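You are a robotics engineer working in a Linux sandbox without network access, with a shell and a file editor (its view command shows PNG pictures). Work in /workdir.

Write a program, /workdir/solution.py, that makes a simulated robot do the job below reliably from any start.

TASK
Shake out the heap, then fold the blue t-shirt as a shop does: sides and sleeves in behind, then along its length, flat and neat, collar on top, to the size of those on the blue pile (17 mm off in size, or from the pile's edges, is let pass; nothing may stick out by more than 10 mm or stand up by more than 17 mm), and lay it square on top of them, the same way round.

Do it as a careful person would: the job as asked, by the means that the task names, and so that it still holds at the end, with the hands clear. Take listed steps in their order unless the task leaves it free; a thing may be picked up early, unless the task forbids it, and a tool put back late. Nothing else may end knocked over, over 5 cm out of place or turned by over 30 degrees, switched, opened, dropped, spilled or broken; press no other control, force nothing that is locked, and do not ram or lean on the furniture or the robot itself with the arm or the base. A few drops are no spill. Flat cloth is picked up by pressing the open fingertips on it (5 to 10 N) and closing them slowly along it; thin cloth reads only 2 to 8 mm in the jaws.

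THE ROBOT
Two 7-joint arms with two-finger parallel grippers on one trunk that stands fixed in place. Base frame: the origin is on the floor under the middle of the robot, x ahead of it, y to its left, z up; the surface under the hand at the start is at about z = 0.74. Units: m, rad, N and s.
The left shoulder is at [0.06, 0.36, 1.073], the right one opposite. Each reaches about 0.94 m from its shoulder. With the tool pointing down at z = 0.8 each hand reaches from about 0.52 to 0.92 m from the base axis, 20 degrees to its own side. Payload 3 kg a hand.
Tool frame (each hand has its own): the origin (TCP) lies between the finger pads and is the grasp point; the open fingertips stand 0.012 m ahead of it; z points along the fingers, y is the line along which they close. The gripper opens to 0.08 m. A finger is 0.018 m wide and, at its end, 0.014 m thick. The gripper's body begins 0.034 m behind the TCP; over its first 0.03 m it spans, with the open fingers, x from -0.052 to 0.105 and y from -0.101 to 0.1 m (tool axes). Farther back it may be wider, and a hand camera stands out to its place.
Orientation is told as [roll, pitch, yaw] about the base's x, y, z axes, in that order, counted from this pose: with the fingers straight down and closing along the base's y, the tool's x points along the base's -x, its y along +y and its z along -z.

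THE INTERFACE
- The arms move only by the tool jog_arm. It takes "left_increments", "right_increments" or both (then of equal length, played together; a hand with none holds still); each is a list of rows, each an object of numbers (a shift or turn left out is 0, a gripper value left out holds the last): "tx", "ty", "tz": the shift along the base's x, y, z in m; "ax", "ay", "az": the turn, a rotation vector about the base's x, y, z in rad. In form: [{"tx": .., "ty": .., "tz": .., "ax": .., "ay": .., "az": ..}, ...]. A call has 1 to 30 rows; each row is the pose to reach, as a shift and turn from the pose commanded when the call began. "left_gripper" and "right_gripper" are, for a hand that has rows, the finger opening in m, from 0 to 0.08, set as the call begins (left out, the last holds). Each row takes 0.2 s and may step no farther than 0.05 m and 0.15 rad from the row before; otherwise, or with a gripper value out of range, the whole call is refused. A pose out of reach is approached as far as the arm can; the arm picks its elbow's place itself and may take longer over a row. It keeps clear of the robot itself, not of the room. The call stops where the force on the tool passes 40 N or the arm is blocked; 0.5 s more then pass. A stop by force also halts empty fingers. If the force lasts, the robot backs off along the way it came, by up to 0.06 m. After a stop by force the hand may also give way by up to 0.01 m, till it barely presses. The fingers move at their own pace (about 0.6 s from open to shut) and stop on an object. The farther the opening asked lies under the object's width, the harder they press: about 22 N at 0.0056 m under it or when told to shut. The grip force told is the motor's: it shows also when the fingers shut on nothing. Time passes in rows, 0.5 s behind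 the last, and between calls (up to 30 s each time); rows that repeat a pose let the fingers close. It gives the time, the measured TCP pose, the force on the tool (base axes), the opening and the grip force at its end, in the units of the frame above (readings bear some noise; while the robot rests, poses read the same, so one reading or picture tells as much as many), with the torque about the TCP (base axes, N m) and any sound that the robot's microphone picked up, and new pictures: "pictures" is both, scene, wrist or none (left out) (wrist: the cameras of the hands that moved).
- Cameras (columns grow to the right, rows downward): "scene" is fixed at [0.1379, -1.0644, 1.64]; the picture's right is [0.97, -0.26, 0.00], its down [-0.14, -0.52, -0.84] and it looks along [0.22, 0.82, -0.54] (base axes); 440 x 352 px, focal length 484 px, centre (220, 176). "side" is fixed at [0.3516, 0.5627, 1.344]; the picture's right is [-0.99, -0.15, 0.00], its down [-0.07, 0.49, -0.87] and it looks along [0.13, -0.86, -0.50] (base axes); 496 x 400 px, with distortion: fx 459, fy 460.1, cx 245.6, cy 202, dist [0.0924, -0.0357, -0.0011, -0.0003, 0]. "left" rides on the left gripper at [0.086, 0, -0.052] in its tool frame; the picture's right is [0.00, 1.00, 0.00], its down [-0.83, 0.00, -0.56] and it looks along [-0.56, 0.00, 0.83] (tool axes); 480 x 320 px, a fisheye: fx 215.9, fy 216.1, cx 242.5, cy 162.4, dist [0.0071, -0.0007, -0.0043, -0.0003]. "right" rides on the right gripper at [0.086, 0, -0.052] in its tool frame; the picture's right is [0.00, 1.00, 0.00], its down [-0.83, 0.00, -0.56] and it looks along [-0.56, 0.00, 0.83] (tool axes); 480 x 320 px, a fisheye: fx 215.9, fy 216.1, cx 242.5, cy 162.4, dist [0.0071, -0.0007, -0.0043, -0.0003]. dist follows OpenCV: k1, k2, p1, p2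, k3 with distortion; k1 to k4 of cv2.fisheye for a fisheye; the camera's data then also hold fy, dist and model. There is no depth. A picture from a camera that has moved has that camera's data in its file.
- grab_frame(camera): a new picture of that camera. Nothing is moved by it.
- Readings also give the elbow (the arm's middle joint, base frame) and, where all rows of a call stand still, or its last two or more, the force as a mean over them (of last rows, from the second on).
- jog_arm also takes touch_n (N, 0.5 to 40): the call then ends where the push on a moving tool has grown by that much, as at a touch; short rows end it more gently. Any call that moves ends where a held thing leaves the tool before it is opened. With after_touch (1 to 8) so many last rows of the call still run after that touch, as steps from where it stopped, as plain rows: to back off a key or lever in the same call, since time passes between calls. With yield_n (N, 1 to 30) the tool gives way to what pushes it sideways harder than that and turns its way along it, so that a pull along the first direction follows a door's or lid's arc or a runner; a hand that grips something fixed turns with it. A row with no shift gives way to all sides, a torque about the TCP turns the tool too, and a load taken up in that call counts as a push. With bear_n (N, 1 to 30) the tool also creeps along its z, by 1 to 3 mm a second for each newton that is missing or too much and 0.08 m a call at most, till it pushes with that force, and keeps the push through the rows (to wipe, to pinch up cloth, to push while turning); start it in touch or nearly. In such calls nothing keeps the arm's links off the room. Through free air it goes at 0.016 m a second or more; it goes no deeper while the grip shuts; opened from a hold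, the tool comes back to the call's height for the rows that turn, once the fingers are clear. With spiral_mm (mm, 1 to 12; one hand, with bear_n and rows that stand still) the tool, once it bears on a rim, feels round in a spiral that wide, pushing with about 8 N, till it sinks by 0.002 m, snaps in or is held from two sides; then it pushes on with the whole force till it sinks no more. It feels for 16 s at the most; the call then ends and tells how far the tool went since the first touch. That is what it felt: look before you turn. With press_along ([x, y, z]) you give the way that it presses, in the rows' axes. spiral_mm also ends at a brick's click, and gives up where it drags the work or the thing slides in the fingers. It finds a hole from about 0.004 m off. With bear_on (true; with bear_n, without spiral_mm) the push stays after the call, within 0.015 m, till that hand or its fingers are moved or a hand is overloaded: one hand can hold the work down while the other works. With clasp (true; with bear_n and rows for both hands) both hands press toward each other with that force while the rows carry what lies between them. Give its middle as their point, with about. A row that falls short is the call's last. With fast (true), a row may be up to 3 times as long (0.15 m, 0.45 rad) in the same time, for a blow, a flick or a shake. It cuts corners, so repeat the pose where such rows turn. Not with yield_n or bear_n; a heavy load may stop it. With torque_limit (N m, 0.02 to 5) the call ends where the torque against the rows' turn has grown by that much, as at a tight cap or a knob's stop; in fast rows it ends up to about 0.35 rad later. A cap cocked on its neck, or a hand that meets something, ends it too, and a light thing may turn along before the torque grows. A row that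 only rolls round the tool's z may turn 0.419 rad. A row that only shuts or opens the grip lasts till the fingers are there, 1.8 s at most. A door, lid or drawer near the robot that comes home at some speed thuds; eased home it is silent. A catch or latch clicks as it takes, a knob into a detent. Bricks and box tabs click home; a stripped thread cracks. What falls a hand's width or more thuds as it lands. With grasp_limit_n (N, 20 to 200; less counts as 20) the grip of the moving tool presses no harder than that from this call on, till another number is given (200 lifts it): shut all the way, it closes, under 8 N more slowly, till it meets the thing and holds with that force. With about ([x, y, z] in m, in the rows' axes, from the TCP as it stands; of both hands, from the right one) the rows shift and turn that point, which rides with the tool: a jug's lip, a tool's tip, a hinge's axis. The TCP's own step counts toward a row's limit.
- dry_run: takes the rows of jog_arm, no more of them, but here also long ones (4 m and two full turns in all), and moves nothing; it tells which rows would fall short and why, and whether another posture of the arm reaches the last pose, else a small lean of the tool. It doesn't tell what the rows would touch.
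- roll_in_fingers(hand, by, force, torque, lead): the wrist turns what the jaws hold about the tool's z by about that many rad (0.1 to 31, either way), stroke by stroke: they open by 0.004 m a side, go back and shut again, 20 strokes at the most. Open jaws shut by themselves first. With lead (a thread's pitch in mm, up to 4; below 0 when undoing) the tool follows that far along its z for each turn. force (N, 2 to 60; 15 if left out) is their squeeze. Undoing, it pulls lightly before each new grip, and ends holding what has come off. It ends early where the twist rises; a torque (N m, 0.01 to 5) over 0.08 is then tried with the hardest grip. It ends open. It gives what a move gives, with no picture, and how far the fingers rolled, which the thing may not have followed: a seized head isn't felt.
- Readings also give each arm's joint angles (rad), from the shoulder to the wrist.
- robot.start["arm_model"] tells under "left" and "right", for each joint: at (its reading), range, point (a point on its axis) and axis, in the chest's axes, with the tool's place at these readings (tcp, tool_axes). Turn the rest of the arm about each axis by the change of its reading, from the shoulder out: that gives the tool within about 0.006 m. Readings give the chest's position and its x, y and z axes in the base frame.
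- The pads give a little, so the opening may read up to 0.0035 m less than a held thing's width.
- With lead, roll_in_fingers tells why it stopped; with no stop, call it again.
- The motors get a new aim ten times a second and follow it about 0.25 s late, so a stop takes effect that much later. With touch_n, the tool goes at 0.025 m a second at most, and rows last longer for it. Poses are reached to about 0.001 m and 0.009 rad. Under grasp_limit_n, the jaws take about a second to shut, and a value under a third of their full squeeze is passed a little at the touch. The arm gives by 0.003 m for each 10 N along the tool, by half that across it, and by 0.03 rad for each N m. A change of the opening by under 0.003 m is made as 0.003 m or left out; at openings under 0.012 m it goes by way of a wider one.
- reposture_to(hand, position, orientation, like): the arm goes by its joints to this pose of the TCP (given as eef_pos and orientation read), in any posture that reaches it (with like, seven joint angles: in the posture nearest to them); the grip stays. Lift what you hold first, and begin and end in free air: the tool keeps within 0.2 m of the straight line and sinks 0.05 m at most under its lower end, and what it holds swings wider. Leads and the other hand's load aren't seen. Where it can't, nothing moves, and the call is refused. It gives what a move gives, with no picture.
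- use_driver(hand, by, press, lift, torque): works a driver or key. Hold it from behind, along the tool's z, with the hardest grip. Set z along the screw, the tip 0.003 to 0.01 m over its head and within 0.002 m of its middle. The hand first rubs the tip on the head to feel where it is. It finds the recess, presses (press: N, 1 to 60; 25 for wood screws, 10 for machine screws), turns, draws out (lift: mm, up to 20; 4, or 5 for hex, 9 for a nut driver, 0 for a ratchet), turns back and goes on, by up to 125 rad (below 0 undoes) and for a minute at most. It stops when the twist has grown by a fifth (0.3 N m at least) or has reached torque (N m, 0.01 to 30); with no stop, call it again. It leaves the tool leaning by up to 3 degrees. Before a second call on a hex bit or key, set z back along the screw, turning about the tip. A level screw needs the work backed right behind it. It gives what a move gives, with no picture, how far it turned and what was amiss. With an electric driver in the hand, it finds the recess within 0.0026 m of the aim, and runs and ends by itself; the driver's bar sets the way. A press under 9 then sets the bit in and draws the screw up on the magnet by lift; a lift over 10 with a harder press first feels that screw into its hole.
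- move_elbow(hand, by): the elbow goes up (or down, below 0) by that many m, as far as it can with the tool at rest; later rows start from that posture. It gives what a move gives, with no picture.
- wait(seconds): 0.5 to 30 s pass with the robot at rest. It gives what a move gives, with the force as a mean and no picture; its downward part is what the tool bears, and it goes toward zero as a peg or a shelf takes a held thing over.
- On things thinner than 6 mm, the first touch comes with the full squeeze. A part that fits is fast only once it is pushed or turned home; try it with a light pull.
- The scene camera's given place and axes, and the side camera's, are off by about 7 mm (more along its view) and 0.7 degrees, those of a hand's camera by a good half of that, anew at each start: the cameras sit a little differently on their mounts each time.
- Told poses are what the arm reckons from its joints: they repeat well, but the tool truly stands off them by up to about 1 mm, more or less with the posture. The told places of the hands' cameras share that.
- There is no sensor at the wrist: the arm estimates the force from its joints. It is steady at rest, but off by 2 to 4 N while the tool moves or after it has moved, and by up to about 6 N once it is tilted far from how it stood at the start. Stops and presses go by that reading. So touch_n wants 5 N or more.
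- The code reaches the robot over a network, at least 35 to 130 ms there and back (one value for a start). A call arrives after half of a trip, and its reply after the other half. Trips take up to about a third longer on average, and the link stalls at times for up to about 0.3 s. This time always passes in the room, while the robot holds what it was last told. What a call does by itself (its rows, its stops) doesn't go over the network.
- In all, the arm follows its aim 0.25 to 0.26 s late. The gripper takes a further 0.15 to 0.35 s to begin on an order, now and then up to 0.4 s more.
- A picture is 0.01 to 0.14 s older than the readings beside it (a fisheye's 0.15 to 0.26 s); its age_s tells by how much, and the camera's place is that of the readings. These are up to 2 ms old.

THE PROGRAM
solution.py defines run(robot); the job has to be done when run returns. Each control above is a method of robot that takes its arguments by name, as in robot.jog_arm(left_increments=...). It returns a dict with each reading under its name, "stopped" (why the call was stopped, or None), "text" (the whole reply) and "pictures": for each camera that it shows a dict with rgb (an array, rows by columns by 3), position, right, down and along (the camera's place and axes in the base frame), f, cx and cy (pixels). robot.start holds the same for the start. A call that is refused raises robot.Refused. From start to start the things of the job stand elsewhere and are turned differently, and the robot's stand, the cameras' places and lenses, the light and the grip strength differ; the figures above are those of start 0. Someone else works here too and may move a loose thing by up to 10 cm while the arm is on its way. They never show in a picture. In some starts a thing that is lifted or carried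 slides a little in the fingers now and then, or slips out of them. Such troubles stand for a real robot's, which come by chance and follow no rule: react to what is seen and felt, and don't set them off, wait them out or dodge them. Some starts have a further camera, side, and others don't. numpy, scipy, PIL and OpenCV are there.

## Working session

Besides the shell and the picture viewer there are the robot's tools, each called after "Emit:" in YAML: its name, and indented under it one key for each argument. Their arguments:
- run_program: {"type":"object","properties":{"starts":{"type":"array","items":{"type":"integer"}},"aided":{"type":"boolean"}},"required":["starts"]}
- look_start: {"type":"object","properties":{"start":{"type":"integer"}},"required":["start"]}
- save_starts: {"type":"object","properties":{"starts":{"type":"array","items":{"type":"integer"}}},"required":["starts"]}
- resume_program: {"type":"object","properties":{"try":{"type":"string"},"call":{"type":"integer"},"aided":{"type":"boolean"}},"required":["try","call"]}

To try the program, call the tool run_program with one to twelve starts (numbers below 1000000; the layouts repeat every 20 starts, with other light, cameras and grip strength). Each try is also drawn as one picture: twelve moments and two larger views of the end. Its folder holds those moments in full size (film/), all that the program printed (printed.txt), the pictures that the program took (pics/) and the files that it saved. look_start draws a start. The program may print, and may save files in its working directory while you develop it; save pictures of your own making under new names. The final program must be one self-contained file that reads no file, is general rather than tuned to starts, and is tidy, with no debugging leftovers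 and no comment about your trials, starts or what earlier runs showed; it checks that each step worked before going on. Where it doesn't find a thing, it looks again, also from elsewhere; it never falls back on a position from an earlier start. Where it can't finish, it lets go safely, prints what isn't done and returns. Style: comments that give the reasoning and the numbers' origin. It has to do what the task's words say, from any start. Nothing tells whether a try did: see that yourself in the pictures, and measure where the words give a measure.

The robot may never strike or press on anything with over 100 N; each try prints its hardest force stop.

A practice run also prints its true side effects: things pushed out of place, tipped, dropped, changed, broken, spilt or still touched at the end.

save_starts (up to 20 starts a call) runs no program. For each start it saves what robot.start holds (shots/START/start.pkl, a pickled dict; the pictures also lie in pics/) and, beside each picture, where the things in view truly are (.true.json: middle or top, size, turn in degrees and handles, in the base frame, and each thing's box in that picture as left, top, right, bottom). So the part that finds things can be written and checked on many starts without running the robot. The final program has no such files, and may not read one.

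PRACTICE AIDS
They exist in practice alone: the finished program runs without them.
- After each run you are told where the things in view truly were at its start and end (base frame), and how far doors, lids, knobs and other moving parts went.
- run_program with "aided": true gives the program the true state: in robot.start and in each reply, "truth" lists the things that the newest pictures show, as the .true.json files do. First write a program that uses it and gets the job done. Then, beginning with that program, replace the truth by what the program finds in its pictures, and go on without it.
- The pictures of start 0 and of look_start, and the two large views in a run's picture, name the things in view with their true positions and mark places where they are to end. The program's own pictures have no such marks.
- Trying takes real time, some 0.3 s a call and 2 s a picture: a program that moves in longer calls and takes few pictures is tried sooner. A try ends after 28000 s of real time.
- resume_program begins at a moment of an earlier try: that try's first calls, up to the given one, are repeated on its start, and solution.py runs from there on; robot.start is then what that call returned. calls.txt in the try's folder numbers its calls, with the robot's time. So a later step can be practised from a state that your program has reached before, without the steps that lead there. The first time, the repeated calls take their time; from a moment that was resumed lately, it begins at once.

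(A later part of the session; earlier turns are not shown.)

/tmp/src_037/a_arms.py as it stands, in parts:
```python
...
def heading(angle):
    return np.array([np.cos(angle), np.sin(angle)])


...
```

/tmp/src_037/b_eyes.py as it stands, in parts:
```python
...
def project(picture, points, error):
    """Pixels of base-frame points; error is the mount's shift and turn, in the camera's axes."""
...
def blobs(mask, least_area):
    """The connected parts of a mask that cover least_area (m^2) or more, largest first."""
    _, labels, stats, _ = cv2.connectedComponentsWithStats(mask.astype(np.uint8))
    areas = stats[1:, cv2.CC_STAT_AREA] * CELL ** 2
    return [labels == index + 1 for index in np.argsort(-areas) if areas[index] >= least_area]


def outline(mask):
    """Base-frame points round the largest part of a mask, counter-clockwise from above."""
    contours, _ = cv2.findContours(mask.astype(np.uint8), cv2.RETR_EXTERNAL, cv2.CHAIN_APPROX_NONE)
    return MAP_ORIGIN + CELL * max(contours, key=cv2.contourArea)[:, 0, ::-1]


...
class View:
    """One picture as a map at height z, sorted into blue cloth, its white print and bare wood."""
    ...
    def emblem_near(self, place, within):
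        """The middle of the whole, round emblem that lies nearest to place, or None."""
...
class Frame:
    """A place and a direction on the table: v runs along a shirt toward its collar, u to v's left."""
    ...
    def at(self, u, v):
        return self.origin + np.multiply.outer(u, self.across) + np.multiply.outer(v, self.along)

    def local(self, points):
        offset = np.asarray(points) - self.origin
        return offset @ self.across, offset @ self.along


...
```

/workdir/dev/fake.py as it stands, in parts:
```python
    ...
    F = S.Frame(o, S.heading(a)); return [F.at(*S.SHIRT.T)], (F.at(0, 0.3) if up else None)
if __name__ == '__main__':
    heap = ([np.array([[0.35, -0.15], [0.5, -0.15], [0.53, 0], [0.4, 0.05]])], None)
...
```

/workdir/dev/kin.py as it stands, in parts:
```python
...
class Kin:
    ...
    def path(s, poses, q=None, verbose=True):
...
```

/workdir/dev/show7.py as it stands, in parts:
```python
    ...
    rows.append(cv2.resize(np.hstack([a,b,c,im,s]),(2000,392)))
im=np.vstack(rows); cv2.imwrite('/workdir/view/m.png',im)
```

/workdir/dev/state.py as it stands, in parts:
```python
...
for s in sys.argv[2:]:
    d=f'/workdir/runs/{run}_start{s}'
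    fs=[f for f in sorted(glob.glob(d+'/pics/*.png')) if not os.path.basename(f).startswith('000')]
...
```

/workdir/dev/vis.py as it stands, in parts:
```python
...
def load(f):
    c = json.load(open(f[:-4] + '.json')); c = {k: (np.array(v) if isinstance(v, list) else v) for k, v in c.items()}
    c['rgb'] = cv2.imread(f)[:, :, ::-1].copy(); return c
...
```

Emit:
run_program:
  starts: [110,111,112,113,114,115,116,117,118,119]
  aided: false

```text
start 110: the program ran to its end; ended at 488 s after 285 calls; force stops 0; side effects: none; picture: runs/037_start110/film.png
truly, at the start (base frame, m): blue t-shirt middle [0.52, -0.087, 0.774], its own corners (two of the hem, then the upper outer ends) [[0.509, -0.121, 0.741], [0.498, -0.063, 0.742], [0.511, 0.025, 0.741], [0.563, -0.14, 0.741]], the middle of its top edge [0.515, -0.063, 0.797], 18% lying open; small dropper bottle middle [0.408, 0.369, 0.773], turned -115.0 degrees; folded blue t-shirt middle [0.559, -0.343, 0.771], turned -105.0 degrees; small dropper bottle middle [0.448, 0.411, 0.773], turned -65.0 degrees; folded blue t-shirt middle [0.568, -0.343, 0.75], turned -107.0 degrees; small dropper bottle middle [0.408, 0.453, 0.773], turned -90.0 degrees; small dropper bottle middle [0.448, 0.495, 0.773], turned -115.0 degrees; colour holder middle [0.518, 0.495, 0.753], turned -90.0 degrees; icing bottle middle [0.568, -0.59, 0.791], turned -90.0 degrees; icing bottle middle [0.488, -0.59, 0.791], turned -90.0 degrees; icing bottle middle [0.648, -0.59, 0.791], turned -90.0 degrees; small dropper bottle middle [0.408, 0.537, 0.773], turned -65.0 degrees
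truly, at the end (base frame, m): blue t-shirt middle [0.549, -0.341, 0.793], its own corners (two of the hem, then the upper outer ends) [[0.65, -0.315, 0.794], [0.619, -0.392, 0.792], [0.585, -0.318, 0.79], [0.581, -0.401, 0.792]], the middle of its top edge [0.658, -0.363, 0.783], 28% lying open; small dropper bottle middle [0.448, 0.411, 0.773], turned -65.0 degrees; small dropper bottle middle [0.408, 0.453, 0.773], turned -90.0 degrees; small dropper bottle middle [0.408, 0.369, 0.773], turned -115.0 degrees; small dropper bottle middle [0.448, 0.495, 0.773], turned -115.0 degrees; small dropper bottle middle [0.408, 0.537, 0.773], turned -65.0 degrees; folded blue t-shirt middle [0.559, -0.343, 0.771], turned -105.0 degrees; colour holder middle [0.518, 0.495, 0.753], turned -90.0 degrees; icing bottle middle [0.488, -0.59, 0.791], turned -90.0 degrees; small dropper bottle middle [0.448, 0.579, 0.773], turned -90.0 degrees; folded blue t-shirt middle [0.568, -0.343, 0.75], turned -107.0 degrees; icing bottle middle [0.568, -0.59, 0.791], turned -90.0 degrees; small dropper bottle middle [0.408, 0.621, 0.773], turned -115.0 degrees; icing bottle middle [0.648, -0.59, 0.791], turned -90.0 degrees; round nozzle middle [0.478, -0.66, 0.758], turned -90.0 degrees; star nozzle middle [0.538, -0.66, 0.759], turned -90.0 degrees
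The shirt lies folded on the pile. The stack measures 194 by 222 mm and stands 5 mm at most over the pile's edges.

start 111: the program ran to its end; ended at 1095 s after 562 calls; force stops 0; side effects: none; picture: runs/037_start111/film.png
truly, at the start (base frame, m): blue t-shirt middle [0.414, -0.082, 0.776], its own corners (two of the hem, then the upper outer ends) [[0.479, -0.083, 0.742], [0.419, -0.088, 0.741], [0.377, 0.013, 0.741], [0.467, -0.158, 0.746]], the middle of its top edge [0.326, -0.081, 0.75], 19% lying open; folded blue t-shirt middle [0.458, -0.377, 0.771], turned -83.0 degrees; folded blue t-shirt middle [0.47, -0.368, 0.75], turned -86.0 degrees; washing basket middle [0.737, -0.354, 0.777], turned -97.0 degrees; icing bottle middle [0.468, -0.59, 0.791], turned -90.0 degrees; icing bottle middle [0.548, -0.59, 0.791], turned -90.0 degrees; icing bottle middle [0.388, -0.59, 0.791], turned -90.0 degrees
truly, at the end (base frame, m): blue t-shirt middle [0.452, -0.379, 0.793], its own corners (two of the hem, then the upper outer ends) [[0.533, -0.329, 0.79], [0.531, -0.411, 0.791], [0.478, -0.324, 0.804], [0.457, -0.336, 0.787]], the middle of its top edge [0.563, -0.368, 0.783], 29% lying open; folded blue t-shirt middle [0.458, -0.377, 0.771], turned -83.0 degrees; small dropper bottle middle [0.348, 0.411, 0.773], turned -65.0 degrees; folded blue t-shirt middle [0.47, -0.368, 0.75], turned -86.0 degrees; small dropper bottle middle [0.348, 0.495, 0.773], turned -115.0 degrees; colour holder middle [0.418, 0.495, 0.753], turned -90.0 degrees; small dropper bottle middle [0.308, 0.453, 0.773], turned -90.0 degrees; icing bottle middle [0.468, -0.59, 0.791], turned -90.0 degrees; small dropper bottle middle [0.308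, 0.369, 0.773], turned -115.0 degrees; icing bottle middle [0.388, -0.59, 0.791], turned -90.0 degrees; icing bottle middle [0.548, -0.59, 0.791], turned -90.0 degrees; striped tea towel middle [0.607, 0.504, 0.767], its own corners [[0.62, 0.646, 0.766], [0.542, 0.504, 0.745], [0.688, 0.402, 0.747], [0.677, 0.488, 0.745]], 20% lying open; small dropper bottle middle [0.308, 0.537, 0.773], turned -65.0 degrees; small dropper bottle middle [0.348, 0.579, 0.773], turned -90.0 degrees; towel tray middle [0.593, 0.495, 0.752], turned -90.0 degrees; small dropper bottle middle [0.308, 0.621, 0.773], turned -115.0 degrees
Beginning anew: the shirt is not folded to the pile's width.
The shirt lies folded on the pile. The stack measures 201 by 225 mm and stands 9 mm at most over the pile's edges.

start 112: the program ran to its end; ended at 443 s after 236 calls; force stops 0; side effects: none; picture: runs/037_start112/film.png
truly, at the start (base frame, m): blue t-shirt middle [0.412, -0.063, 0.774], its own corners (two of the hem, then the upper outer ends) [[0.423, -0.029, 0.741], [0.434, -0.087, 0.742], [0.421, -0.175, 0.741], [0.369, -0.01, 0.741]], the middle of its top edge [0.417, -0.087, 0.797], 18% lying open; folded blue t-shirt middle [0.442, -0.326, 0.771], turned -83.0 degrees; folded blue t-shirt middle [0.454, -0.316, 0.75], turned -85.0 degrees; icing bottle middle [0.548, -0.59, 0.791], turned -90.0 degrees; washing basket middle [0.734, -0.351, 0.777], turned -84.0 degrees; icing bottle middle [0.468, -0.59, 0.791], turned -90.0 degrees; icing bottle middle [0.388, -0.59, 0.791], turned -90.0 degrees; grass nozzle middle [0.498, -0.66, 0.756], turned -90.0 degrees; star nozzle middle [0.438, -0.66, 0.759], turned -90.0 degrees; round nozzle middle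 [0.378, -0.66, 0.758], turned -90.0 degrees
truly, at the end (base frame, m): blue t-shirt middle [0.434, -0.326, 0.794], its own corners (two of the hem, then the upper outer ends) [[0.506, -0.308, 0.792], [0.496, -0.342, 0.787], [0.471, -0.264, 0.799], [0.448, -0.314, 0.786]], the middle of its top edge [0.547, -0.305, 0.783], 28% lying open; folded blue t-shirt middle [0.442, -0.326, 0.771], turned -83.0 degrees; small dropper bottle middle [0.348, 0.411, 0.773], turned -65.0 degrees; small dropper bottle middle [0.348, 0.495, 0.773], turned -115.0 degrees; colour holder middle [0.418, 0.495, 0.753], turned -90.0 degrees; small dropper bottle middle [0.308, 0.453, 0.773], turned -90.0 degrees; icing bottle middle [0.468, -0.59, 0.791], turned -90.0 degrees; folded blue t-shirt middle [0.454, -0.316, 0.75], turned -85.0 degrees; small dropper bottle middle [0.308, 0.369, 0.773], turned -115.0 degrees; icing bottle middle [0.388, -0.59, 0.791], turned -90.0 degrees; icing bottle middle [0.548, -0.59, 0.791], turned -90.0 degrees; small dropper bottle middle [0.308, 0.537, 0.773], turned -65.0 degrees; striped tea towel middle [0.607, 0.504, 0.767], its own corners [[0.62, 0.646, 0.766], [0.542, 0.504, 0.745], [0.688, 0.402, 0.747], [0.677, 0.488, 0.745]], 20% lying open; small dropper bottle middle [0.348, 0.579, 0.773], turned -90.0 degrees; towel tray middle [0.593, 0.495, 0.752], turned -90.0 degrees; small dropper bottle middle [0.308, 0.621, 0.773], turned -115.0 degrees
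The shirt lies folded on the pile. The stack measures 198 by 227 mm and stands 7 mm at most over the pile's edges.

start 113: the program ran to its end; ended at 474 s after 270 calls; force stops 0; side effects: none; picture: runs/037_start113/film.png
truly, at the start (base frame, m): blue t-shirt middle [0.47, -0.187, 0.774], its own corners (two of the hem, then the upper outer ends) [[0.459, -0.22, 0.741], [0.448, -0.163, 0.742], [0.461, -0.074, 0.741], [0.513, -0.24, 0.741]], the middle of its top edge [0.465, -0.162, 0.797], 18% lying open; folded blue t-shirt middle [0.494, -0.414, 0.771], turned -96.0 degrees; folded blue t-shirt middle [0.504, -0.417, 0.75], turned -99.0 degrees; icing bottle middle [0.518, -0.69, 0.791], turned -90.0 degrees; icing bottle middle [0.438, -0.69, 0.791], turned -90.0 degrees; icing bottle middle [0.598, -0.69, 0.791], turned -90.0 degrees; small dropper bottle middle [0.358, 0.269, 0.773], turned -115.0 degrees; small dropper bottle middle [0.398, 0.311, 0.773], turned -65.0 degrees; washing basket middle [0.791, -0.42, 0.777], turned -100.0 degrees
truly, at the end (base frame, m): blue t-shirt middle [0.485, -0.414, 0.793], its own corners (two of the hem, then the upper outer ends) [[0.579, -0.403, 0.788], [0.571, -0.465, 0.797], [0.522, -0.375, 0.799], [0.486, -0.415, 0.789]], the middle of its top edge [0.596, -0.412, 0.788], 27% lying open; folded blue t-shirt middle [0.494, -0.414, 0.771], turned -96.0 degrees; small dropper bottle middle [0.398, 0.395, 0.773], turned -115.0 degrees; small dropper bottle middle [0.398, 0.479, 0.773], turned -90.0 degrees; small dropper bottle middle [0.358, 0.437, 0.773], turned -65.0 degrees; colour holder middle [0.468, 0.395, 0.753], turned -90.0 degrees; small dropper bottle middle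 [0.358, 0.353, 0.773], turned -90.0 degrees; small dropper bottle middle [0.398, 0.311, 0.773], turned -65.0 degrees; folded blue t-shirt middle [0.504, -0.417, 0.75], turned -99.0 degrees; small dropper bottle middle [0.358, 0.521, 0.773], turned -115.0 degrees; small dropper bottle middle [0.358, 0.269, 0.773], turned -115.0 degrees; striped tea towel middle [0.657, 0.404, 0.767], its own corners [[0.67, 0.546, 0.766], [0.592, 0.404, 0.745], [0.738, 0.302, 0.747], [0.727, 0.388, 0.745]], 20% lying open; towel tray middle [0.643, 0.395, 0.752], turned -90.0 degrees; icing bottle middle [0.438, -0.69, 0.791], turned -90.0 degrees; icing bottle middle [0.518, -0.69, 0.791], turned -90.0 degrees; icing bottle middle [0.598, -0.69, 0.791], turned -90.0 degrees
The shirt lies folded on the pile. The stack measures 194 by 217 mm and stands 4 mm at most over the pile's edges.

start 114: the program ran to its end; ended at 616 s after 321 calls; force stops 1, the hardest at 40 N; side effects: none; picture: runs/037_start114/film.png
truly, at the start (base frame, m): blue t-shirt middle [0.414, -0.082, 0.776], its own corners (two of the hem, then the upper outer ends) [[0.479, -0.082, 0.742], [0.419, -0.088, 0.741], [0.377, 0.013, 0.741], [0.467, -0.158, 0.746]], the middle of its top edge [0.326, -0.081, 0.75], 19% lying open; folded blue t-shirt middle [0.397, -0.323, 0.771], turned -88.0 degrees; folded blue t-shirt middle [0.407, -0.319, 0.75], turned -91.0 degrees; icing bottle middle [0.468, -0.59, 0.791], turned -90.0 degrees; washing basket middle [0.729, -0.345, 0.777], turned -79.0 degrees; icing bottle middle [0.548, -0.59, 0.791], turned -90.0 degrees; icing bottle middle [0.388, -0.59, 0.791], turned -90.0 degrees
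truly, at the end (base frame, m): blue t-shirt middle [0.391, -0.317, 0.793], its own corners (two of the hem, then the upper outer ends) [[0.473, -0.309, 0.792], [0.463, -0.338, 0.793], [0.435, -0.293, 0.799], [0.421, -0.319, 0.79]], the middle of its top edge [0.497, -0.298, 0.784], 28% lying open; small dropper bottle middle [0.348, 0.411, 0.773], turned -65.0 degrees; folded blue t-shirt middle [0.397, -0.323, 0.771], turned -88.0 degrees; small dropper bottle middle [0.348, 0.495, 0.773], turned -115.0 degrees; colour holder middle [0.418, 0.495, 0.753], turned -90.0 degrees; small dropper bottle middle [0.308, 0.453, 0.773], turned -90.0 degrees; icing bottle middle [0.468, -0.59, 0.791], turned -90.0 degrees; small dropper bottle middle [0.308, 0.369, 0.773], turned -115.0 degrees; folded blue t-shirt middle [0.407, -0.319, 0.75], turned -91.0 degrees; icing bottle middle [0.388, -0.59, 0.791], turned -90.0 degrees; icing bottle middle [0.548, -0.59, 0.791], turned -90.0 degrees; striped tea towel middle [0.607, 0.504, 0.767], its own corners [[0.62, 0.646, 0.766], [0.542, 0.504, 0.745], [0.688, 0.402, 0.747], [0.677, 0.488, 0.745]], 20% lying open; small dropper bottle middle [0.308, 0.537, 0.773], turned -65.0 degrees; small dropper bottle middle [0.348, 0.579, 0.773], turned -90.0 degrees; towel tray middle [0.593, 0.495, 0.752], turned -90.0 degrees; small dropper bottle middle [0.308, 0.621, 0.773], turned -115.0 degrees
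The shirt lies folded on the pile. The stack measures 198 by 227 mm and stands 13 mm at most over the pile's edges.

start 115: the program ran to its end; ended at 353 s after 198 calls; force stops 0; side effects: none; picture: runs/037_start115/film.png
truly, at the start (base frame, m): blue t-shirt middle [0.412, -0.063, 0.774], its own corners (two of the hem, then the upper outer ends) [[0.423, -0.029, 0.741], [0.434, -0.087, 0.742], [0.421, -0.175, 0.741], [0.369, -0.01, 0.741]], the middle of its top edge [0.417, -0.087, 0.797], 18% lying open; folded blue t-shirt middle [0.416, -0.359, 0.771], turned -99.0 degrees; folded blue t-shirt middle [0.426, -0.362, 0.75], turned -102.0 degrees; washing basket middle [0.729, -0.342, 0.777], turned -106.0 degrees; small dropper bottle middle [0.308, 0.369, 0.773], turned -115.0 degrees; small dropper bottle middle [0.348, 0.411, 0.773], turned -65.0 degrees; icing bottle middle [0.548, -0.59, 0.791], turned -90.0 degrees; icing bottle middle [0.468, -0.59, 0.791], turned -90.0 degrees
truly, at the end (base frame, m): blue t-shirt middle [0.409, -0.359, 0.793], its own corners (two of the hem, then the upper outer ends) [[0.507, -0.352, 0.789], [0.476, -0.383, 0.79], [0.461, -0.322, 0.796], [0.433, -0.344, 0.787]], the middle of its top edge [0.515, -0.372, 0.788], 27% lying open; folded blue t-shirt middle [0.416, -0.359, 0.771], turned -99.0 degrees; small dropper bottle middle [0.348, 0.411, 0.773], turned -65.0 degrees; small dropper bottle middle [0.348, 0.495, 0.773], turned -115.0 degrees; folded blue t-shirt middle [0.426, -0.362, 0.75], turned -102.0 degrees; colour holder middle [0.418, 0.495, 0.753], turned -90.0 degrees; small dropper bottle middle [0.308, 0.453, 0.773], turned -90.0 degrees; icing bottle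 middle [0.468, -0.59, 0.791], turned -90.0 degrees; small dropper bottle middle [0.308, 0.369, 0.773], turned -115.0 degrees; icing bottle middle [0.388, -0.59, 0.791], turned -90.0 degrees; icing bottle middle [0.548, -0.59, 0.791], turned -90.0 degrees; small dropper bottle middle [0.308, 0.537, 0.773], turned -65.0 degrees; striped tea towel middle [0.607, 0.504, 0.767], its own corners [[0.62, 0.646, 0.766], [0.542, 0.504, 0.745], [0.688, 0.402, 0.747], [0.677, 0.488, 0.745]], 20% lying open; small dropper bottle middle [0.348, 0.579, 0.773], turned -90.0 degrees; towel tray middle [0.593, 0.495, 0.752], turned -90.0 degrees; small dropper bottle middle [0.308, 0.621, 0.773], turned -115.0 degrees
The shirt lies folded on the pile. The stack measures 193 by 223 mm and stands 4 mm at most over the pile's edges.

start 116: the program ran to its end; ended at 795 s after 390 calls; force stops 2, the hardest at 40 N; side effects: none; picture: runs/037_start116/film.png
truly, at the start (base frame, m): blue t-shirt middle [0.42, -0.087, 0.774], its own corners (two of the hem, then the upper outer ends) [[0.409, -0.12, 0.741], [0.398, -0.063, 0.742], [0.411, 0.026, 0.741], [0.463, -0.14, 0.741]], the middle of its top edge [0.415, -0.062, 0.797], 18% lying open; folded blue t-shirt middle [0.449, -0.333, 0.771], turned -72.0 degrees; folded blue t-shirt middle [0.458, -0.323, 0.75], turned -74.0 degrees; icing bottle middle [0.468, -0.59, 0.791], turned -90.0 degrees; icing bottle middle [0.548, -0.59, 0.791], turned -90.0 degrees; icing bottle middle [0.388, -0.59, 0.791], turned -90.0 degrees; washing basket middle [0.748, -0.315, 0.777], turned -101.0 degrees; grass nozzle middle [0.498, -0.66, 0.756], turned -90.0 degrees; star nozzle middle [0.438, -0.66,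 0.759], turned -90.0 degrees; round nozzle middle [0.378, -0.66, 0.758], turned -90.0 degrees
truly, at the end (base frame, m): blue t-shirt middle [0.442, -0.338, 0.793], its own corners (two of the hem, then the upper outer ends) [[0.493, -0.276, 0.791], [0.502, -0.344, 0.787], [0.461, -0.291, 0.8], [0.499, -0.352, 0.792]], the middle of its top edge [0.554, -0.314, 0.783], 28% lying open; folded blue t-shirt middle [0.449, -0.333, 0.771], turned -72.0 degrees; small dropper bottle middle [0.348, 0.411, 0.773], turned -65.0 degrees; small dropper bottle middle [0.348, 0.495, 0.773], turned -115.0 degrees; colour holder middle [0.418, 0.495, 0.753], turned -90.0 degrees; folded blue t-shirt middle [0.458, -0.323, 0.75], turned -74.0 degrees; small dropper bottle middle [0.308, 0.453, 0.773], turned -90.0 degrees; icing bottle middle [0.468, -0.59, 0.791], turned -90.0 degrees; small dropper bottle middle [0.308, 0.369, 0.773], turned -115.0 degrees; icing bottle middle [0.388, -0.59, 0.791], turned -90.0 degrees; icing bottle middle [0.548, -0.59, 0.791], turned -90.0 degrees; striped tea towel middle [0.607, 0.504, 0.767], its own corners [[0.62, 0.646, 0.766], [0.542, 0.504, 0.745], [0.688, 0.402, 0.747], [0.677, 0.488, 0.745]], 20% lying open; small dropper bottle middle [0.308, 0.537, 0.773], turned -65.0 degrees; small dropper bottle middle [0.348, 0.579, 0.773], turned -90.0 degrees; towel tray middle [0.593, 0.495, 0.752], turned -90.0 degrees; small dropper bottle middle [0.308, 0.621, 0.773], turned -115.0 degrees
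The shirt lies folded on the pile. The stack measures 197 by 226 mm and stands 8 mm at most over the pile's edges.

start 117: the program ran to its end; ended at 598 s after 313 calls; force stops 0; side effects: none; picture: runs/037_start117/film.png
truly, at the start (base frame, m): blue t-shirt middle [0.414, -0.082, 0.776], its own corners (two of the hem, then the upper outer ends) [[0.479, -0.083, 0.742], [0.419, -0.088, 0.741], [0.377, 0.013, 0.741], [0.467, -0.158, 0.746]], the middle of its top edge [0.326, -0.081, 0.75], 19% lying open; folded blue t-shirt middle [0.431, -0.338, 0.771], turned -84.0 degrees; folded blue t-shirt middle [0.443, -0.329, 0.75], turned -87.0 degrees; icing bottle middle [0.468, -0.59, 0.791], turned -90.0 degrees; icing bottle middle [0.388, -0.59, 0.791], turned -90.0 degrees; icing bottle middle [0.548, -0.59, 0.791], turned -90.0 degrees; washing basket middle [0.736, -0.333, 0.777], turned -84.0 degrees; star nozzle middle [0.438, -0.66, 0.759], turned -90.0 degrees; grass nozzle middle [0.498, -0.66, 0.756], turned -90.0 degrees; round nozzle middle [0.378, -0.66, 0.758], turned -90.0 degrees; small dropper bottle middle [0.308, 0.369, 0.773], turned -115.0 degrees
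truly, at the end (base frame, m): blue t-shirt middle [0.425, -0.339, 0.793], its own corners (two of the hem, then the upper outer ends) [[0.512, -0.314, 0.792], [0.506, -0.364, 0.795], [0.453, -0.308, 0.8], [0.466, -0.371, 0.793]], the middle of its top edge [0.533, -0.326, 0.785], 27% lying open; folded blue t-shirt middle [0.431, -0.338, 0.771], turned -84.0 degrees; small dropper bottle middle [0.348, 0.411, 0.773], turned -65.0 degrees; small dropper bottle middle [0.348, 0.495, 0.773], turned -115.0 degrees; colour holder middle [0.418, 0.495, 0.753], turned -90.0 degrees; folded blue t-shirt middle [0.443, -0.329, 0.75], turned -87.0 degrees; small dropper bottle middle [0.308, 0.453, 0.773], turned -90.0 degrees; icing bottle middle [0.468, -0.59, 0.791], turned -90.0 degrees; small dropper bottle middle [0.308, 0.369, 0.773], turned -115.0 degrees; icing bottle middle [0.388, -0.59, 0.791], turned -90.0 degrees; icing bottle middle [0.548, -0.59, 0.791], turned -90.0 degrees; small dropper bottle middle [0.308, 0.537, 0.773], turned -65.0 degrees; striped tea towel middle [0.607, 0.504, 0.767], its own corners [[0.62, 0.646, 0.766], [0.542, 0.504, 0.745], [0.688, 0.402, 0.747], [0.677, 0.488, 0.745]], 20% lying open; small dropper bottle middle [0.348, 0.579, 0.773], turned -90.0 degrees; towel tray middle [0.593, 0.495, 0.752], turned -90.0 degrees; small dropper bottle middle [0.308, 0.621, 0.773], turned -115.0 degrees
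truly, parts that move: light switch rocker turns from -7 (shut) to 7 (open) degrees: 7 at the start, 7 to 7 on the way, 7 at the end
The shirt lies folded on the pile. The stack measures 191 by 217 mm and stands 4 mm at most over the pile's edges.

start 118: the program ran to its end; ended at 429 s after 235 calls; force stops 0; side effects: none; picture: runs/037_start118/film.png
truly, at the start (base frame, m): blue t-shirt middle [0.412, -0.063, 0.774], its own corners (two of the hem, then the upper outer ends) [[0.423, -0.029, 0.741], [0.434, -0.087, 0.742], [0.421, -0.175, 0.741], [0.369, -0.01, 0.741]], the middle of its top edge [0.417, -0.087, 0.797], 18% lying open; folded blue t-shirt middle [0.418, -0.337, 0.771], turned -78.0 degrees; folded blue t-shirt middle [0.429, -0.325, 0.75], turned -81.0 degrees; icing bottle middle [0.468, -0.59, 0.791], turned -90.0 degrees; icing bottle middle [0.388, -0.59, 0.791], turned -90.0 degrees; icing bottle middle [0.548, -0.59, 0.791], turned -90.0 degrees; washing basket middle [0.726, -0.36, 0.777], turned -94.0 degrees; star nozzle middle [0.438, -0.66, 0.759], turned -90.0 degrees; grass nozzle middle [0.498, -0.66, 0.756], turned -90.0 degrees; round nozzle middle [0.378, -0.66, 0.758], turned -90.0 degrees
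truly, at the end (base frame, m): blue t-shirt middle [0.413, -0.337, 0.793], its own corners (two of the hem, then the upper outer ends) [[0.487, -0.314, 0.792], [0.482, -0.348, 0.79], [0.444, -0.3, 0.805], [0.425, -0.304, 0.791]], the middle of its top edge [0.527, -0.318, 0.783], 29% lying open; folded blue t-shirt middle [0.418, -0.337, 0.771], turned -78.0 degrees; small dropper bottle middle [0.348, 0.411, 0.773], turned -65.0 degrees; small dropper bottle middle [0.348, 0.495, 0.773], turned -115.0 degrees; colour holder middle [0.418, 0.495, 0.753], turned -90.0 degrees; folded blue t-shirt middle [0.429, -0.325, 0.75], turned -81.0 degrees; small dropper bottle middle [0.308, 0.453, 0.773], turned -90.0 degrees; icing bottle middle [0.468, -0.59, 0.791], turned -90.0 degrees; small dropper bottle middle [0.308, 0.369, 0.773], turned -115.0 degrees; icing bottle middle [0.388, -0.59, 0.791], turned -90.0 degrees; icing bottle middle [0.548, -0.59, 0.791], turned -90.0 degrees; small dropper bottle middle [0.308, 0.537, 0.773], turned -65.0 degrees; striped tea towel middle [0.607, 0.504, 0.767], its own corners [[0.62, 0.646, 0.766], [0.542, 0.504, 0.745], [0.688, 0.402, 0.747], [0.677, 0.488, 0.745]], 20% lying open; small dropper bottle middle [0.348, 0.579, 0.773], turned -90.0 degrees; towel tray middle [0.593, 0.495, 0.752], turned -90.0 degrees; small dropper bottle middle [0.308, 0.621, 0.773], turned -115.0 degrees
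The shirt lies folded on the pile. The stack measures 199 by 229 mm and stands 7 mm at most over the pile's edges.

start 119: the program ran to its end; ended at 633 s after 328 calls; force stops 3, the hardest at 40 N; side effects: none; picture: runs/037_start119/film.png
truly, at the start (base frame, m): blue t-shirt middle [0.42, -0.187, 0.774], its own corners (two of the hem, then the upper outer ends) [[0.409, -0.22, 0.741], [0.398, -0.163, 0.742], [0.411, -0.074, 0.741], [0.463, -0.24, 0.741]], the middle of its top edge [0.415, -0.162, 0.797], 18% lying open; folded blue t-shirt middle [0.458, -0.409, 0.771], turned -104.0 degrees; folded blue t-shirt middle [0.467, -0.409, 0.75], turned -107.0 degrees; icing bottle middle [0.388, -0.69, 0.791], turned -90.0 degrees; icing bottle middle [0.468, -0.69, 0.791], turned -90.0 degrees
truly, at the end (base frame, m): blue t-shirt middle [0.451, -0.405, 0.793], its own corners (two of the hem, then the upper outer ends) [[0.538, -0.373, 0.793], [0.503, -0.438, 0.791], [0.5, -0.386, 0.802], [0.475, -0.444, 0.792]], the middle of its top edge [0.566, -0.428, 0.785], 30% lying open; folded blue t-shirt middle [0.458, -0.409, 0.771], turned -104.0 degrees; small dropper bottle middle [0.348, 0.395, 0.773], turned -115.0 degrees; folded blue t-shirt middle [0.467, -0.409, 0.75], turned -107.0 degrees; colour holder middle [0.418, 0.395, 0.753], turned -90.0 degrees; small dropper bottle middle [0.348, 0.479, 0.773], turned -90.0 degrees; small dropper bottle middle [0.308, 0.437, 0.773], turned -65.0 degrees; small dropper bottle middle [0.348, 0.311, 0.773], turned -65.0 degrees; small dropper bottle middle [0.308, 0.353, 0.773], turned -90.0 degrees; striped tea towel middle [0.607, 0.404, 0.767], its own corners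 [[0.62, 0.546, 0.766], [0.542, 0.404, 0.745], [0.688, 0.302, 0.747], [0.677, 0.388, 0.745]], 20% lying open; small dropper bottle middle [0.308, 0.521, 0.773], turned -115.0 degrees; towel tray middle [0.593, 0.395, 0.752], turned -90.0 degrees; small dropper bottle middle [0.308, 0.269, 0.773], turned -115.0 degrees; icing bottle middle [0.468, -0.69, 0.791], turned -90.0 degrees; icing bottle middle [0.388, -0.69, 0.791], turned -90.0 degrees; icing bottle middle [0.548, -0.69, 0.791], turned -90.0 degrees
The shirt lies folded on the pile. The stack measures 202 by 227 mm and stands 8 mm at most over the pile's edges.
```

```bash
cd /workdir; ls runs/037_start110 runs/037_start110/film; ls runs/037_start110/pics | tail -6; tail -5 runs/037_start110/calls.txt | cut -c1-250; python3 -c "
from PIL import Image
import glob
for f in sorted(glob.glob('runs/037_start110/film/*'))+['runs/037_start110/film.png']: print(f,Image.open(f).size)"
```

```text
runs/037_start110:
calls.txt
film
film.png
pics
printed.txt
solution.py

runs/037_start110/film:
00_0s.png
01_28s.png
02_55s.png
03_79s.png
04_101s.png
05_136s.png
06_171s.png
07_216s.png
08_270s.png
09_334s.png
10_414s.png
11_488s.png
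306_right.json
306_right.png
314_right.json
314_right.png
326_right.json
326_right.png
281 484.0 s jog_arm
282 484.9 s jog_arm
283 486.1 s jog_arm
284 486.1 s grab_frame
285 487.6 s jog_arm
runs/037_start110/film/00_0s.png (640, 400)
runs/037_start110/film/01_28s.png (640, 400)
runs/037_start110/film/02_55s.png (640, 400)
runs/037_start110/film/03_79s.png (640, 400)
runs/037_start110/film/04_101s.png (640, 400)
runs/037_start110/film/05_136s.png (640, 400)
runs/037_start110/film/06_171s.png (640, 400)
runs/037_start110/film/07_216s.png (640, 400)
runs/037_start110/film/08_270s.png (640, 400)
runs/037_start110/film/09_334s.png (640, 400)
runs/037_start110/film/10_414s.png (640, 400)
runs/037_start110/film/11_488s.png (640, 400)
runs/037_start110/film.png (1280, 1000)
```

View /workdir/runs/037_start110/film.png

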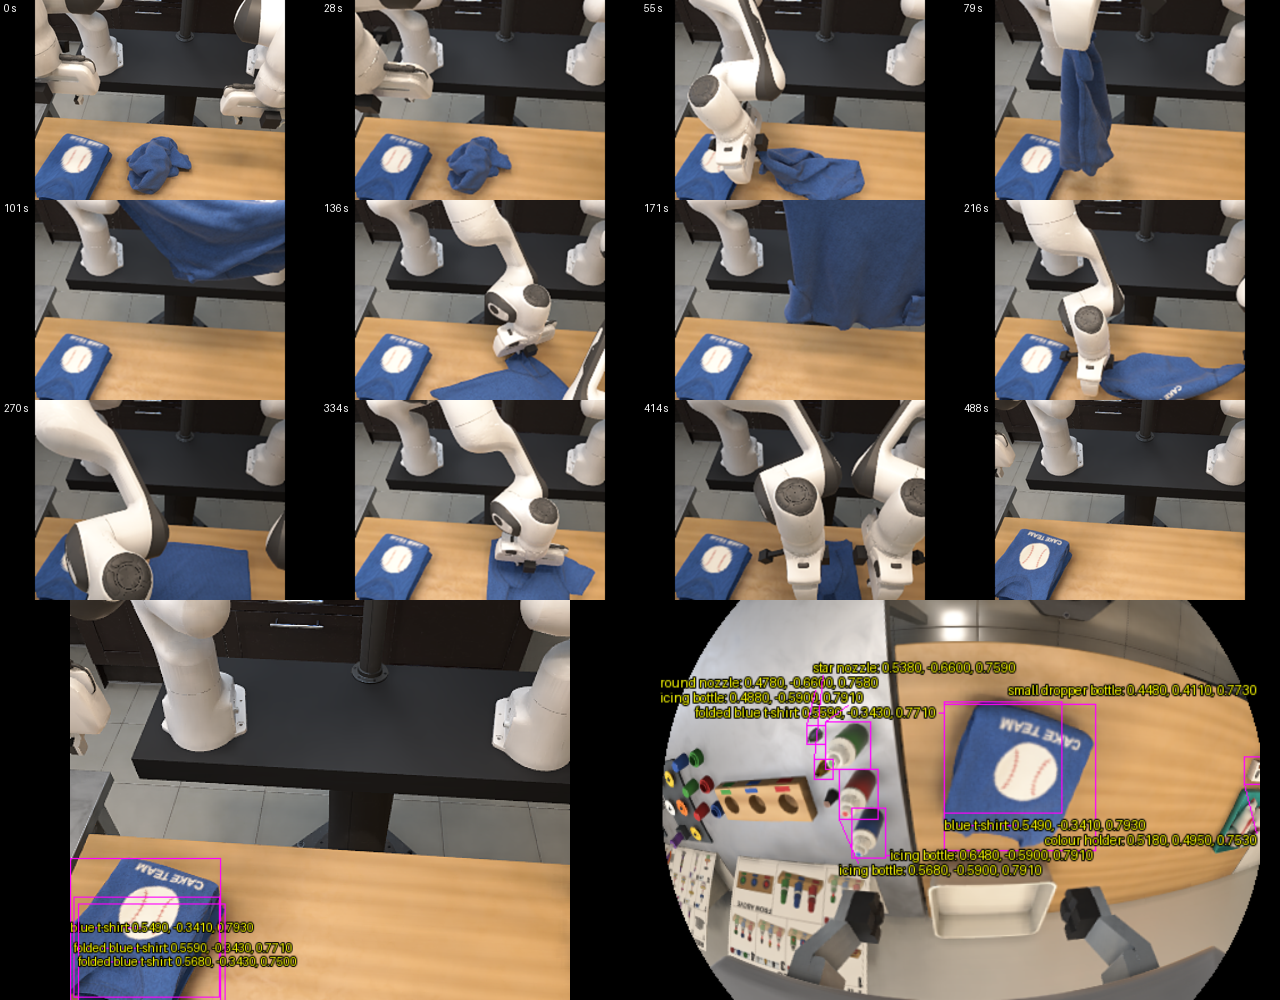

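```bash
cd /workdir; cat runs/037_start110/pics/326_right.json | head -30; ls runs/037_start110/pics | head -30; python3 - <<'EOF'
import json,glob
print(open(glob.glob('/workdir/shots/10/pics/*right.true.json')[0]).read()[:1500])
EOF
```

```text
{"position": [0.5593, -0.3422, 1.12], "right": [-0.0047, 1.0, -0.0048], "down": [0.9789, 0.0056, 0.2044], "along": [0.2045, -0.0037, -0.9789], "f": 215.9, "cx": 242.5, "cy": 162.4, "fy": 216.1, "dist": [0.0071, -0.0007, -0.0043, -0.0003], "model": "fisheye", "age_s": 0.192}000_left.json
000_left.png
000_right.json
000_right.png
000_scene.json
000_scene.png
000_side.json
000_side.png
002_right.json
002_right.png
004_right.json
004_right.png
006_right.json
006_right.png
009_right.json
009_right.png
011_right.json
011_right.png
016_left.json
016_left.png
018_left.json
018_left.png
020_left.json
020_left.png
024_right.json
024_right.png
029_left.json
029_left.png
030_right.json
030_right.png
{"time_s": 0.0, "things": [{"name": "blue t-shirt", "centre": [0.52, -0.087, 0.774], "corners": [[0.428, -0.045, 0.762], [0.509, -0.181, 0.75], [0.612, -0.126, 0.786], [0.512, 0.031, 0.75]], "top_z": 0.854, "own_corners": [[0.509, -0.121, 0.741], [0.498, -0.063, 0.742], [0.511, 0.025, 0.741], [0.563, -0.14, 0.741]], "lies_open": 0.18, "neck": [0.515, -0.063, 0.797], "box": [326, -6, 444, 125]}, {"name": "folded blue t-shirt", "centre": [0.559, -0.343, 0.771], "size": [0.189, 0.229, 0.021], "yaw": -105.0, "tilt": 0, "foot_top_z": [0.761, 0.782], "box": [177, -4, 325, 143]}, {"name": "folded blue t-shirt", "centre": [0.568, -0.343, 0.75], "size": [0.189, 0.229, 0.021], "yaw": -107.0, "tilt": 0, "foot_top_z": [0.738, 0.762], "box": [300, 38, 319, 75]}, {"name": "icing bottle", "centre": [0.568, -0.59, 0.791], "size": [0.044, 0.044, 0.102], "yaw":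 -90.0, "tilt": 0, "foot_top_z": [0.74, 0.842], "box": [76, 72, 123, 112]}, {"name": "icing bottle", "centre": [0.648, -0.59, 0.791], "size": [0.044, 0.044, 0.102], "yaw": -90.0, "tilt": 0, "foot_top_z": [0.74, 0.842], "box": [90, 112, 130, 153]}, {"name": "icing bottle", "centre": [0.488, -0.59, 0.791], "size": [0.044, 0.044, 0.102], "yaw": -90.0, "tilt": 0, "foot_top_z": [0.74, 0.842], "box": [62, 24, 120, 70]}, {"name": "washing basket", "centre": [0.866, -0.363, 0.777], "size": [0.25, 0.21, 0.075], "yaw": -91.0, "tilt": 0, "foot_top_z": [0.74, 0.815], "box": [166, 170, 302, 254]}, {"name": "grass nozzle", "centre": [0.598, -0.66, 0.7
```

```bash
cd /workdir; cat > dev/judge.py <<'EOF'
import sys, glob, json; sys.path[:0]=['/workdir']
import numpy as np, cv2, solution as S
from scipy.optimize import least_squares
def pic(f):
    p=json.load(open(f[:-4]+'.json')); p['rgb']=cv2.imread(f)[...,::-1]; p['position']=np.array(p['position']); return p
def calib(d,place):
    fs=[f for f in sorted(glob.glob(d+'/pics/*_right.png')+glob.glob(d+'/pics/*_left.png')) if '/000_' not in f][:9]
    sights=[]
    for f in fs:
        p=pic(f); e=S.View(p,np.zeros(6),0.78).emblem_near(place,0.15)
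        if e is not None: sights.append((int('right' in f),p,S.project(p,np.r_[e,0.78],np.zeros(6))))
    def mis(x):
        E=x[3:].reshape(2,6); return np.r_[np.ravel([S.project(p,x[:3],E[i])-q for i,p,q in sights])/0.4,np.ravel(E/np.repeat([0.0025,0.0045],3))]
    r=least_squares(mis,np.r_[place,0.78,np.zeros(12)],x_scale=0.003); return r.x[:3],r.x[9:],fs[-1]
def rect(p,err,F,z,R=0.16,px=0.0008):
    g=np.arange(R,-R,-px); u,v=np.meshgrid(g,g); P=np.dstack([F.at(u,v),np.full(u.shape,z)])
    im=cv2.remap(np.ascontiguousarray(p['rgb'][...,::-1]),S.project(p,P,err).astype(np.float32),None,cv2.INTER_CUBIC)
    for m,c in ((0,(0,255,255)),(0.017,(0,0,255))):
        a,b=0.0945+m,0.1145+m; cv2.rectangle(im,(round((R-a)/px),round((R-b)/px)),(round((R+a)/px),round((R+b)/px)),c,1)
    return im
if __name__=='__main__':
    run=sys.argv[1]; tiles=[]
    for s in map(int,sys.argv[2:]):
        d=f'runs/{run}_start{s}'; T=json.load(open(glob.glob(f'shots/{s%20}/pics/*right.true.json')[0]))['things']
        t=max((o for o in T if o['name']=='folded blue t-shirt'),key=lambda o:o['centre'][2])
        F=S.Frame(t['centre'][:2],S.heading(np.radians(t['yaw']+90)))
        em,err,f0=calib(d,F.origin); f1=sorted(glob.glob(d+'/pics/*_right.png'))[-1]
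        row=[]
        for f,z in ((f0,0.777),(f1,0.795)):
            p=pic(f); V=S.View(p,err,z); u,v=F.local(S.outline(S.blobs(V.cloth&(np.linalg.norm(S.MAP_XY-F.origin,axis=-1)<0.2),0)[0])); e=V.emblem_near(F.origin,0.1)
            row.append((np.round(1000*np.array([u.min(),u.max(),v.min(),v.max()])).astype(int).tolist(),None if e is None else np.round(1000*np.array(F.local(e))).tolist()))
        print(s,'pile',*row[0],'end',*row[1])
        im=rect(pic(f1),err,F,0.795); cv2.putText(im,str(s),(5,20),0,0.6,(255,255,255),2)
        if not tiles: tiles.append(rect(pic(f0),err,F,0.777)); cv2.putText(tiles[0],'pile before',(5,20),0,0.6,(255,255,255),2)
        tiles.append(im)
    while len(tiles)%4: tiles.append(tiles[0]*0)
    cv2.imwrite('view/m.png',np.vstack([np.hstack(tiles[i:i+4]) for i in range(0,len(tiles),4)]))
EOF
python3 dev/judge.py 037 110 111 112 113 114 115 116 117 118 119
```

```text
110 pile [-87, 93, -109, 106] [4.0, -33.0] end [-95, 101, -114, 110] [5.0, -31.0]
111 pile [-89, 92, -111, 107] [2.0, -33.0] end [-103, 98, -112, 113] [-2.0, -28.0]
112 pile [-89, 91, -109, 106] [2.0, -32.0] end [-97, 103, -114, 116] [3.0, -28.0]
113 pile [-88, 90, -108, 106] [2.0, -31.0] end [-98, 97, -109, 108] [11.0, -38.0]
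114 pile [-87, 93, -108, 107] [3.0, -32.0] end [-89, 109, -112, 118] [16.0, -26.0]
115 pile [-90, 91, -110, 107] [2.0, -32.0] end [-99, 96, -114, 110] [1.0, -34.0]
116 pile [-87, 92, -109, 105] [3.0, -33.0] end [-100, 98, -113, 114] [-9.0, -25.0]
117 pile [-88, 90, -108, 105] [3.0, -32.0] end [-96, 98, -111, 109] [4.0, -32.0]
118 pile [-88, 92, -110, 107] [4.0, -33.0] end [-97, 103, -111, 118] [-1.0, -22.0]
119 pile [-89, 91, -109, 106] [2.0, -33.0] end [-99, 104, -110, 119] [2.0, -18.0]
```

View /workdir/view/m.png

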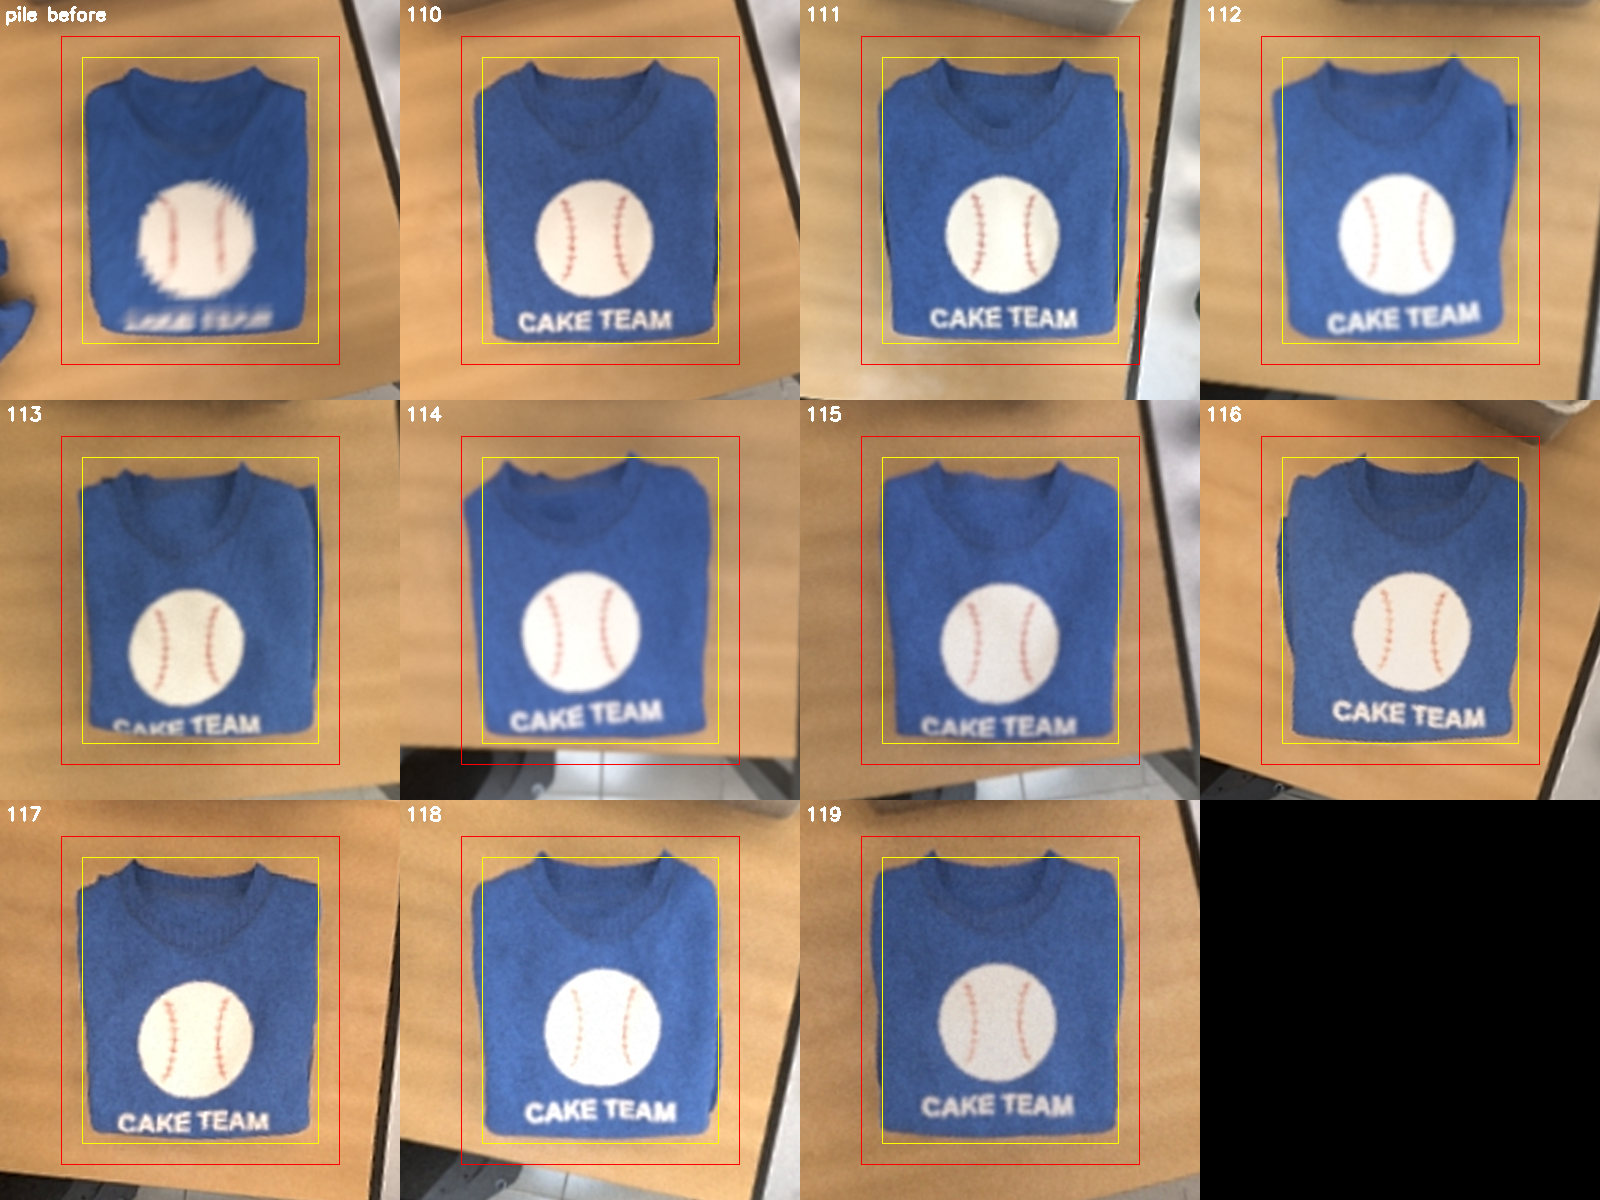

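```bash
cd /workdir; python3 - <<'EOF'
import cv2,glob,numpy as np
T=[]
for s in range(110,120):
    fs=sorted(glob.glob(f'runs/037_start{s}/film/*.png'))
    im=cv2.imread(fs[-1]).astype(int); m=(im[...,0]>im[...,2]+35)&(im[...,0]>im[...,1]+20)
    m=cv2.morphologyEx(m.astype(np.uint8),cv2.MORPH_OPEN,np.ones((5,5))); n,l,st,c=cv2.connectedComponentsWithStats(m); k=1+np.argmax(st[1:,4]); x,y,w,h=st[k,:4]
    im=cv2.copyMakeBorder(im.astype(np.uint8),100,100,100,100,0); cx,cy=x+w//2+100,y+h//2+100
    t=cv2.resize(im[cy-90:cy+90,cx-100:cx+100],None,fx=2.4,fy=2.4,interpolation=cv2.INTER_CUBIC); cv2.putText(t,str(s),(5,20),0,0.7,(255,255,255),2); T.append(t)
while len(T)%4: T.append(T[0]*0)
cv2.imwrite('view/m.png',np.vstack([np.hstack(T[i:i+4]) for i in range(0,len(T),4)]))
EOF
grep -h "TRUTH" runs/03[2-5]_start*/log.txt 2>/dev/null | head -2 | cut -c1-400
for d in runs/03[2-5]_start*; do if grep -q "VIEWS laid" $d/log.txt 2>/dev/null; then echo -n "$d "; grep TRUTH $d/log.txt | grep '"blue t-shirt"' | tail -1 | python3 -c "
import sys,json
o=json.loads(sys.stdin.read().split('TRUTH')[1]); print(o['top_z'],o['centre'])"; fi; done
```

```text
   TRUTH {"name": "blue t-shirt", "centre": [0.568, 0.074, 0.746], "corners": [[0.356, -0.004, 0.742], [0.794, -0.035, 0.756], [0.797, 0.19, 0.749], [0.472, 0.295, 0.746]], "top_z": 0.779, "own_corners": [[0.791, 0.19, 0.758], [0.75, 0.001, 0.766], [0.457, 0.084, 0.761], [0.465, 0.288, 0.748]], "lies_open": 0.74, "neck": [0.368, 0.047, 0.743]}
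   TRUTH {"name": "folded blue t-shirt", "centre": [0.46, -0.351, 0.771], "size": [0.189, 0.229, 0.021], "yaw": -90.0, "tilt": 0, "foot_top_z": [0.761, 0.782]}
runs/033_start21 0.812 [0.445, -0.346, 0.793]
runs/034_start40 0.814 [0.42, -0.318, 0.794]
runs/034_start42 0.811 [0.434, -0.359, 0.793]
runs/034_start43 0.812 [0.564, -0.299, 0.793]
runs/034_start44 0.815 [0.437, -0.341, 0.792]
runs/035_start61 0.812 [0.451, -0.345, 0.793]
runs/035_start65 0.821 [0.409, -0.369, 0.794]
runs/035_start67 0.811 [0.476, -0.442, 0.793]
runs/035_start68 0.811 [0.491, -0.367, 0.793]
runs/035_start70 0.815 [0.553, -0.337, 0.793]
runs/035_start73 0.809 [0.488, -0.41, 0.791]
runs/035_start76 0.811 [0.441, -0.337, 0.793]
runs/035_start79 0.813 [0.452, -0.404, 0.793]
```

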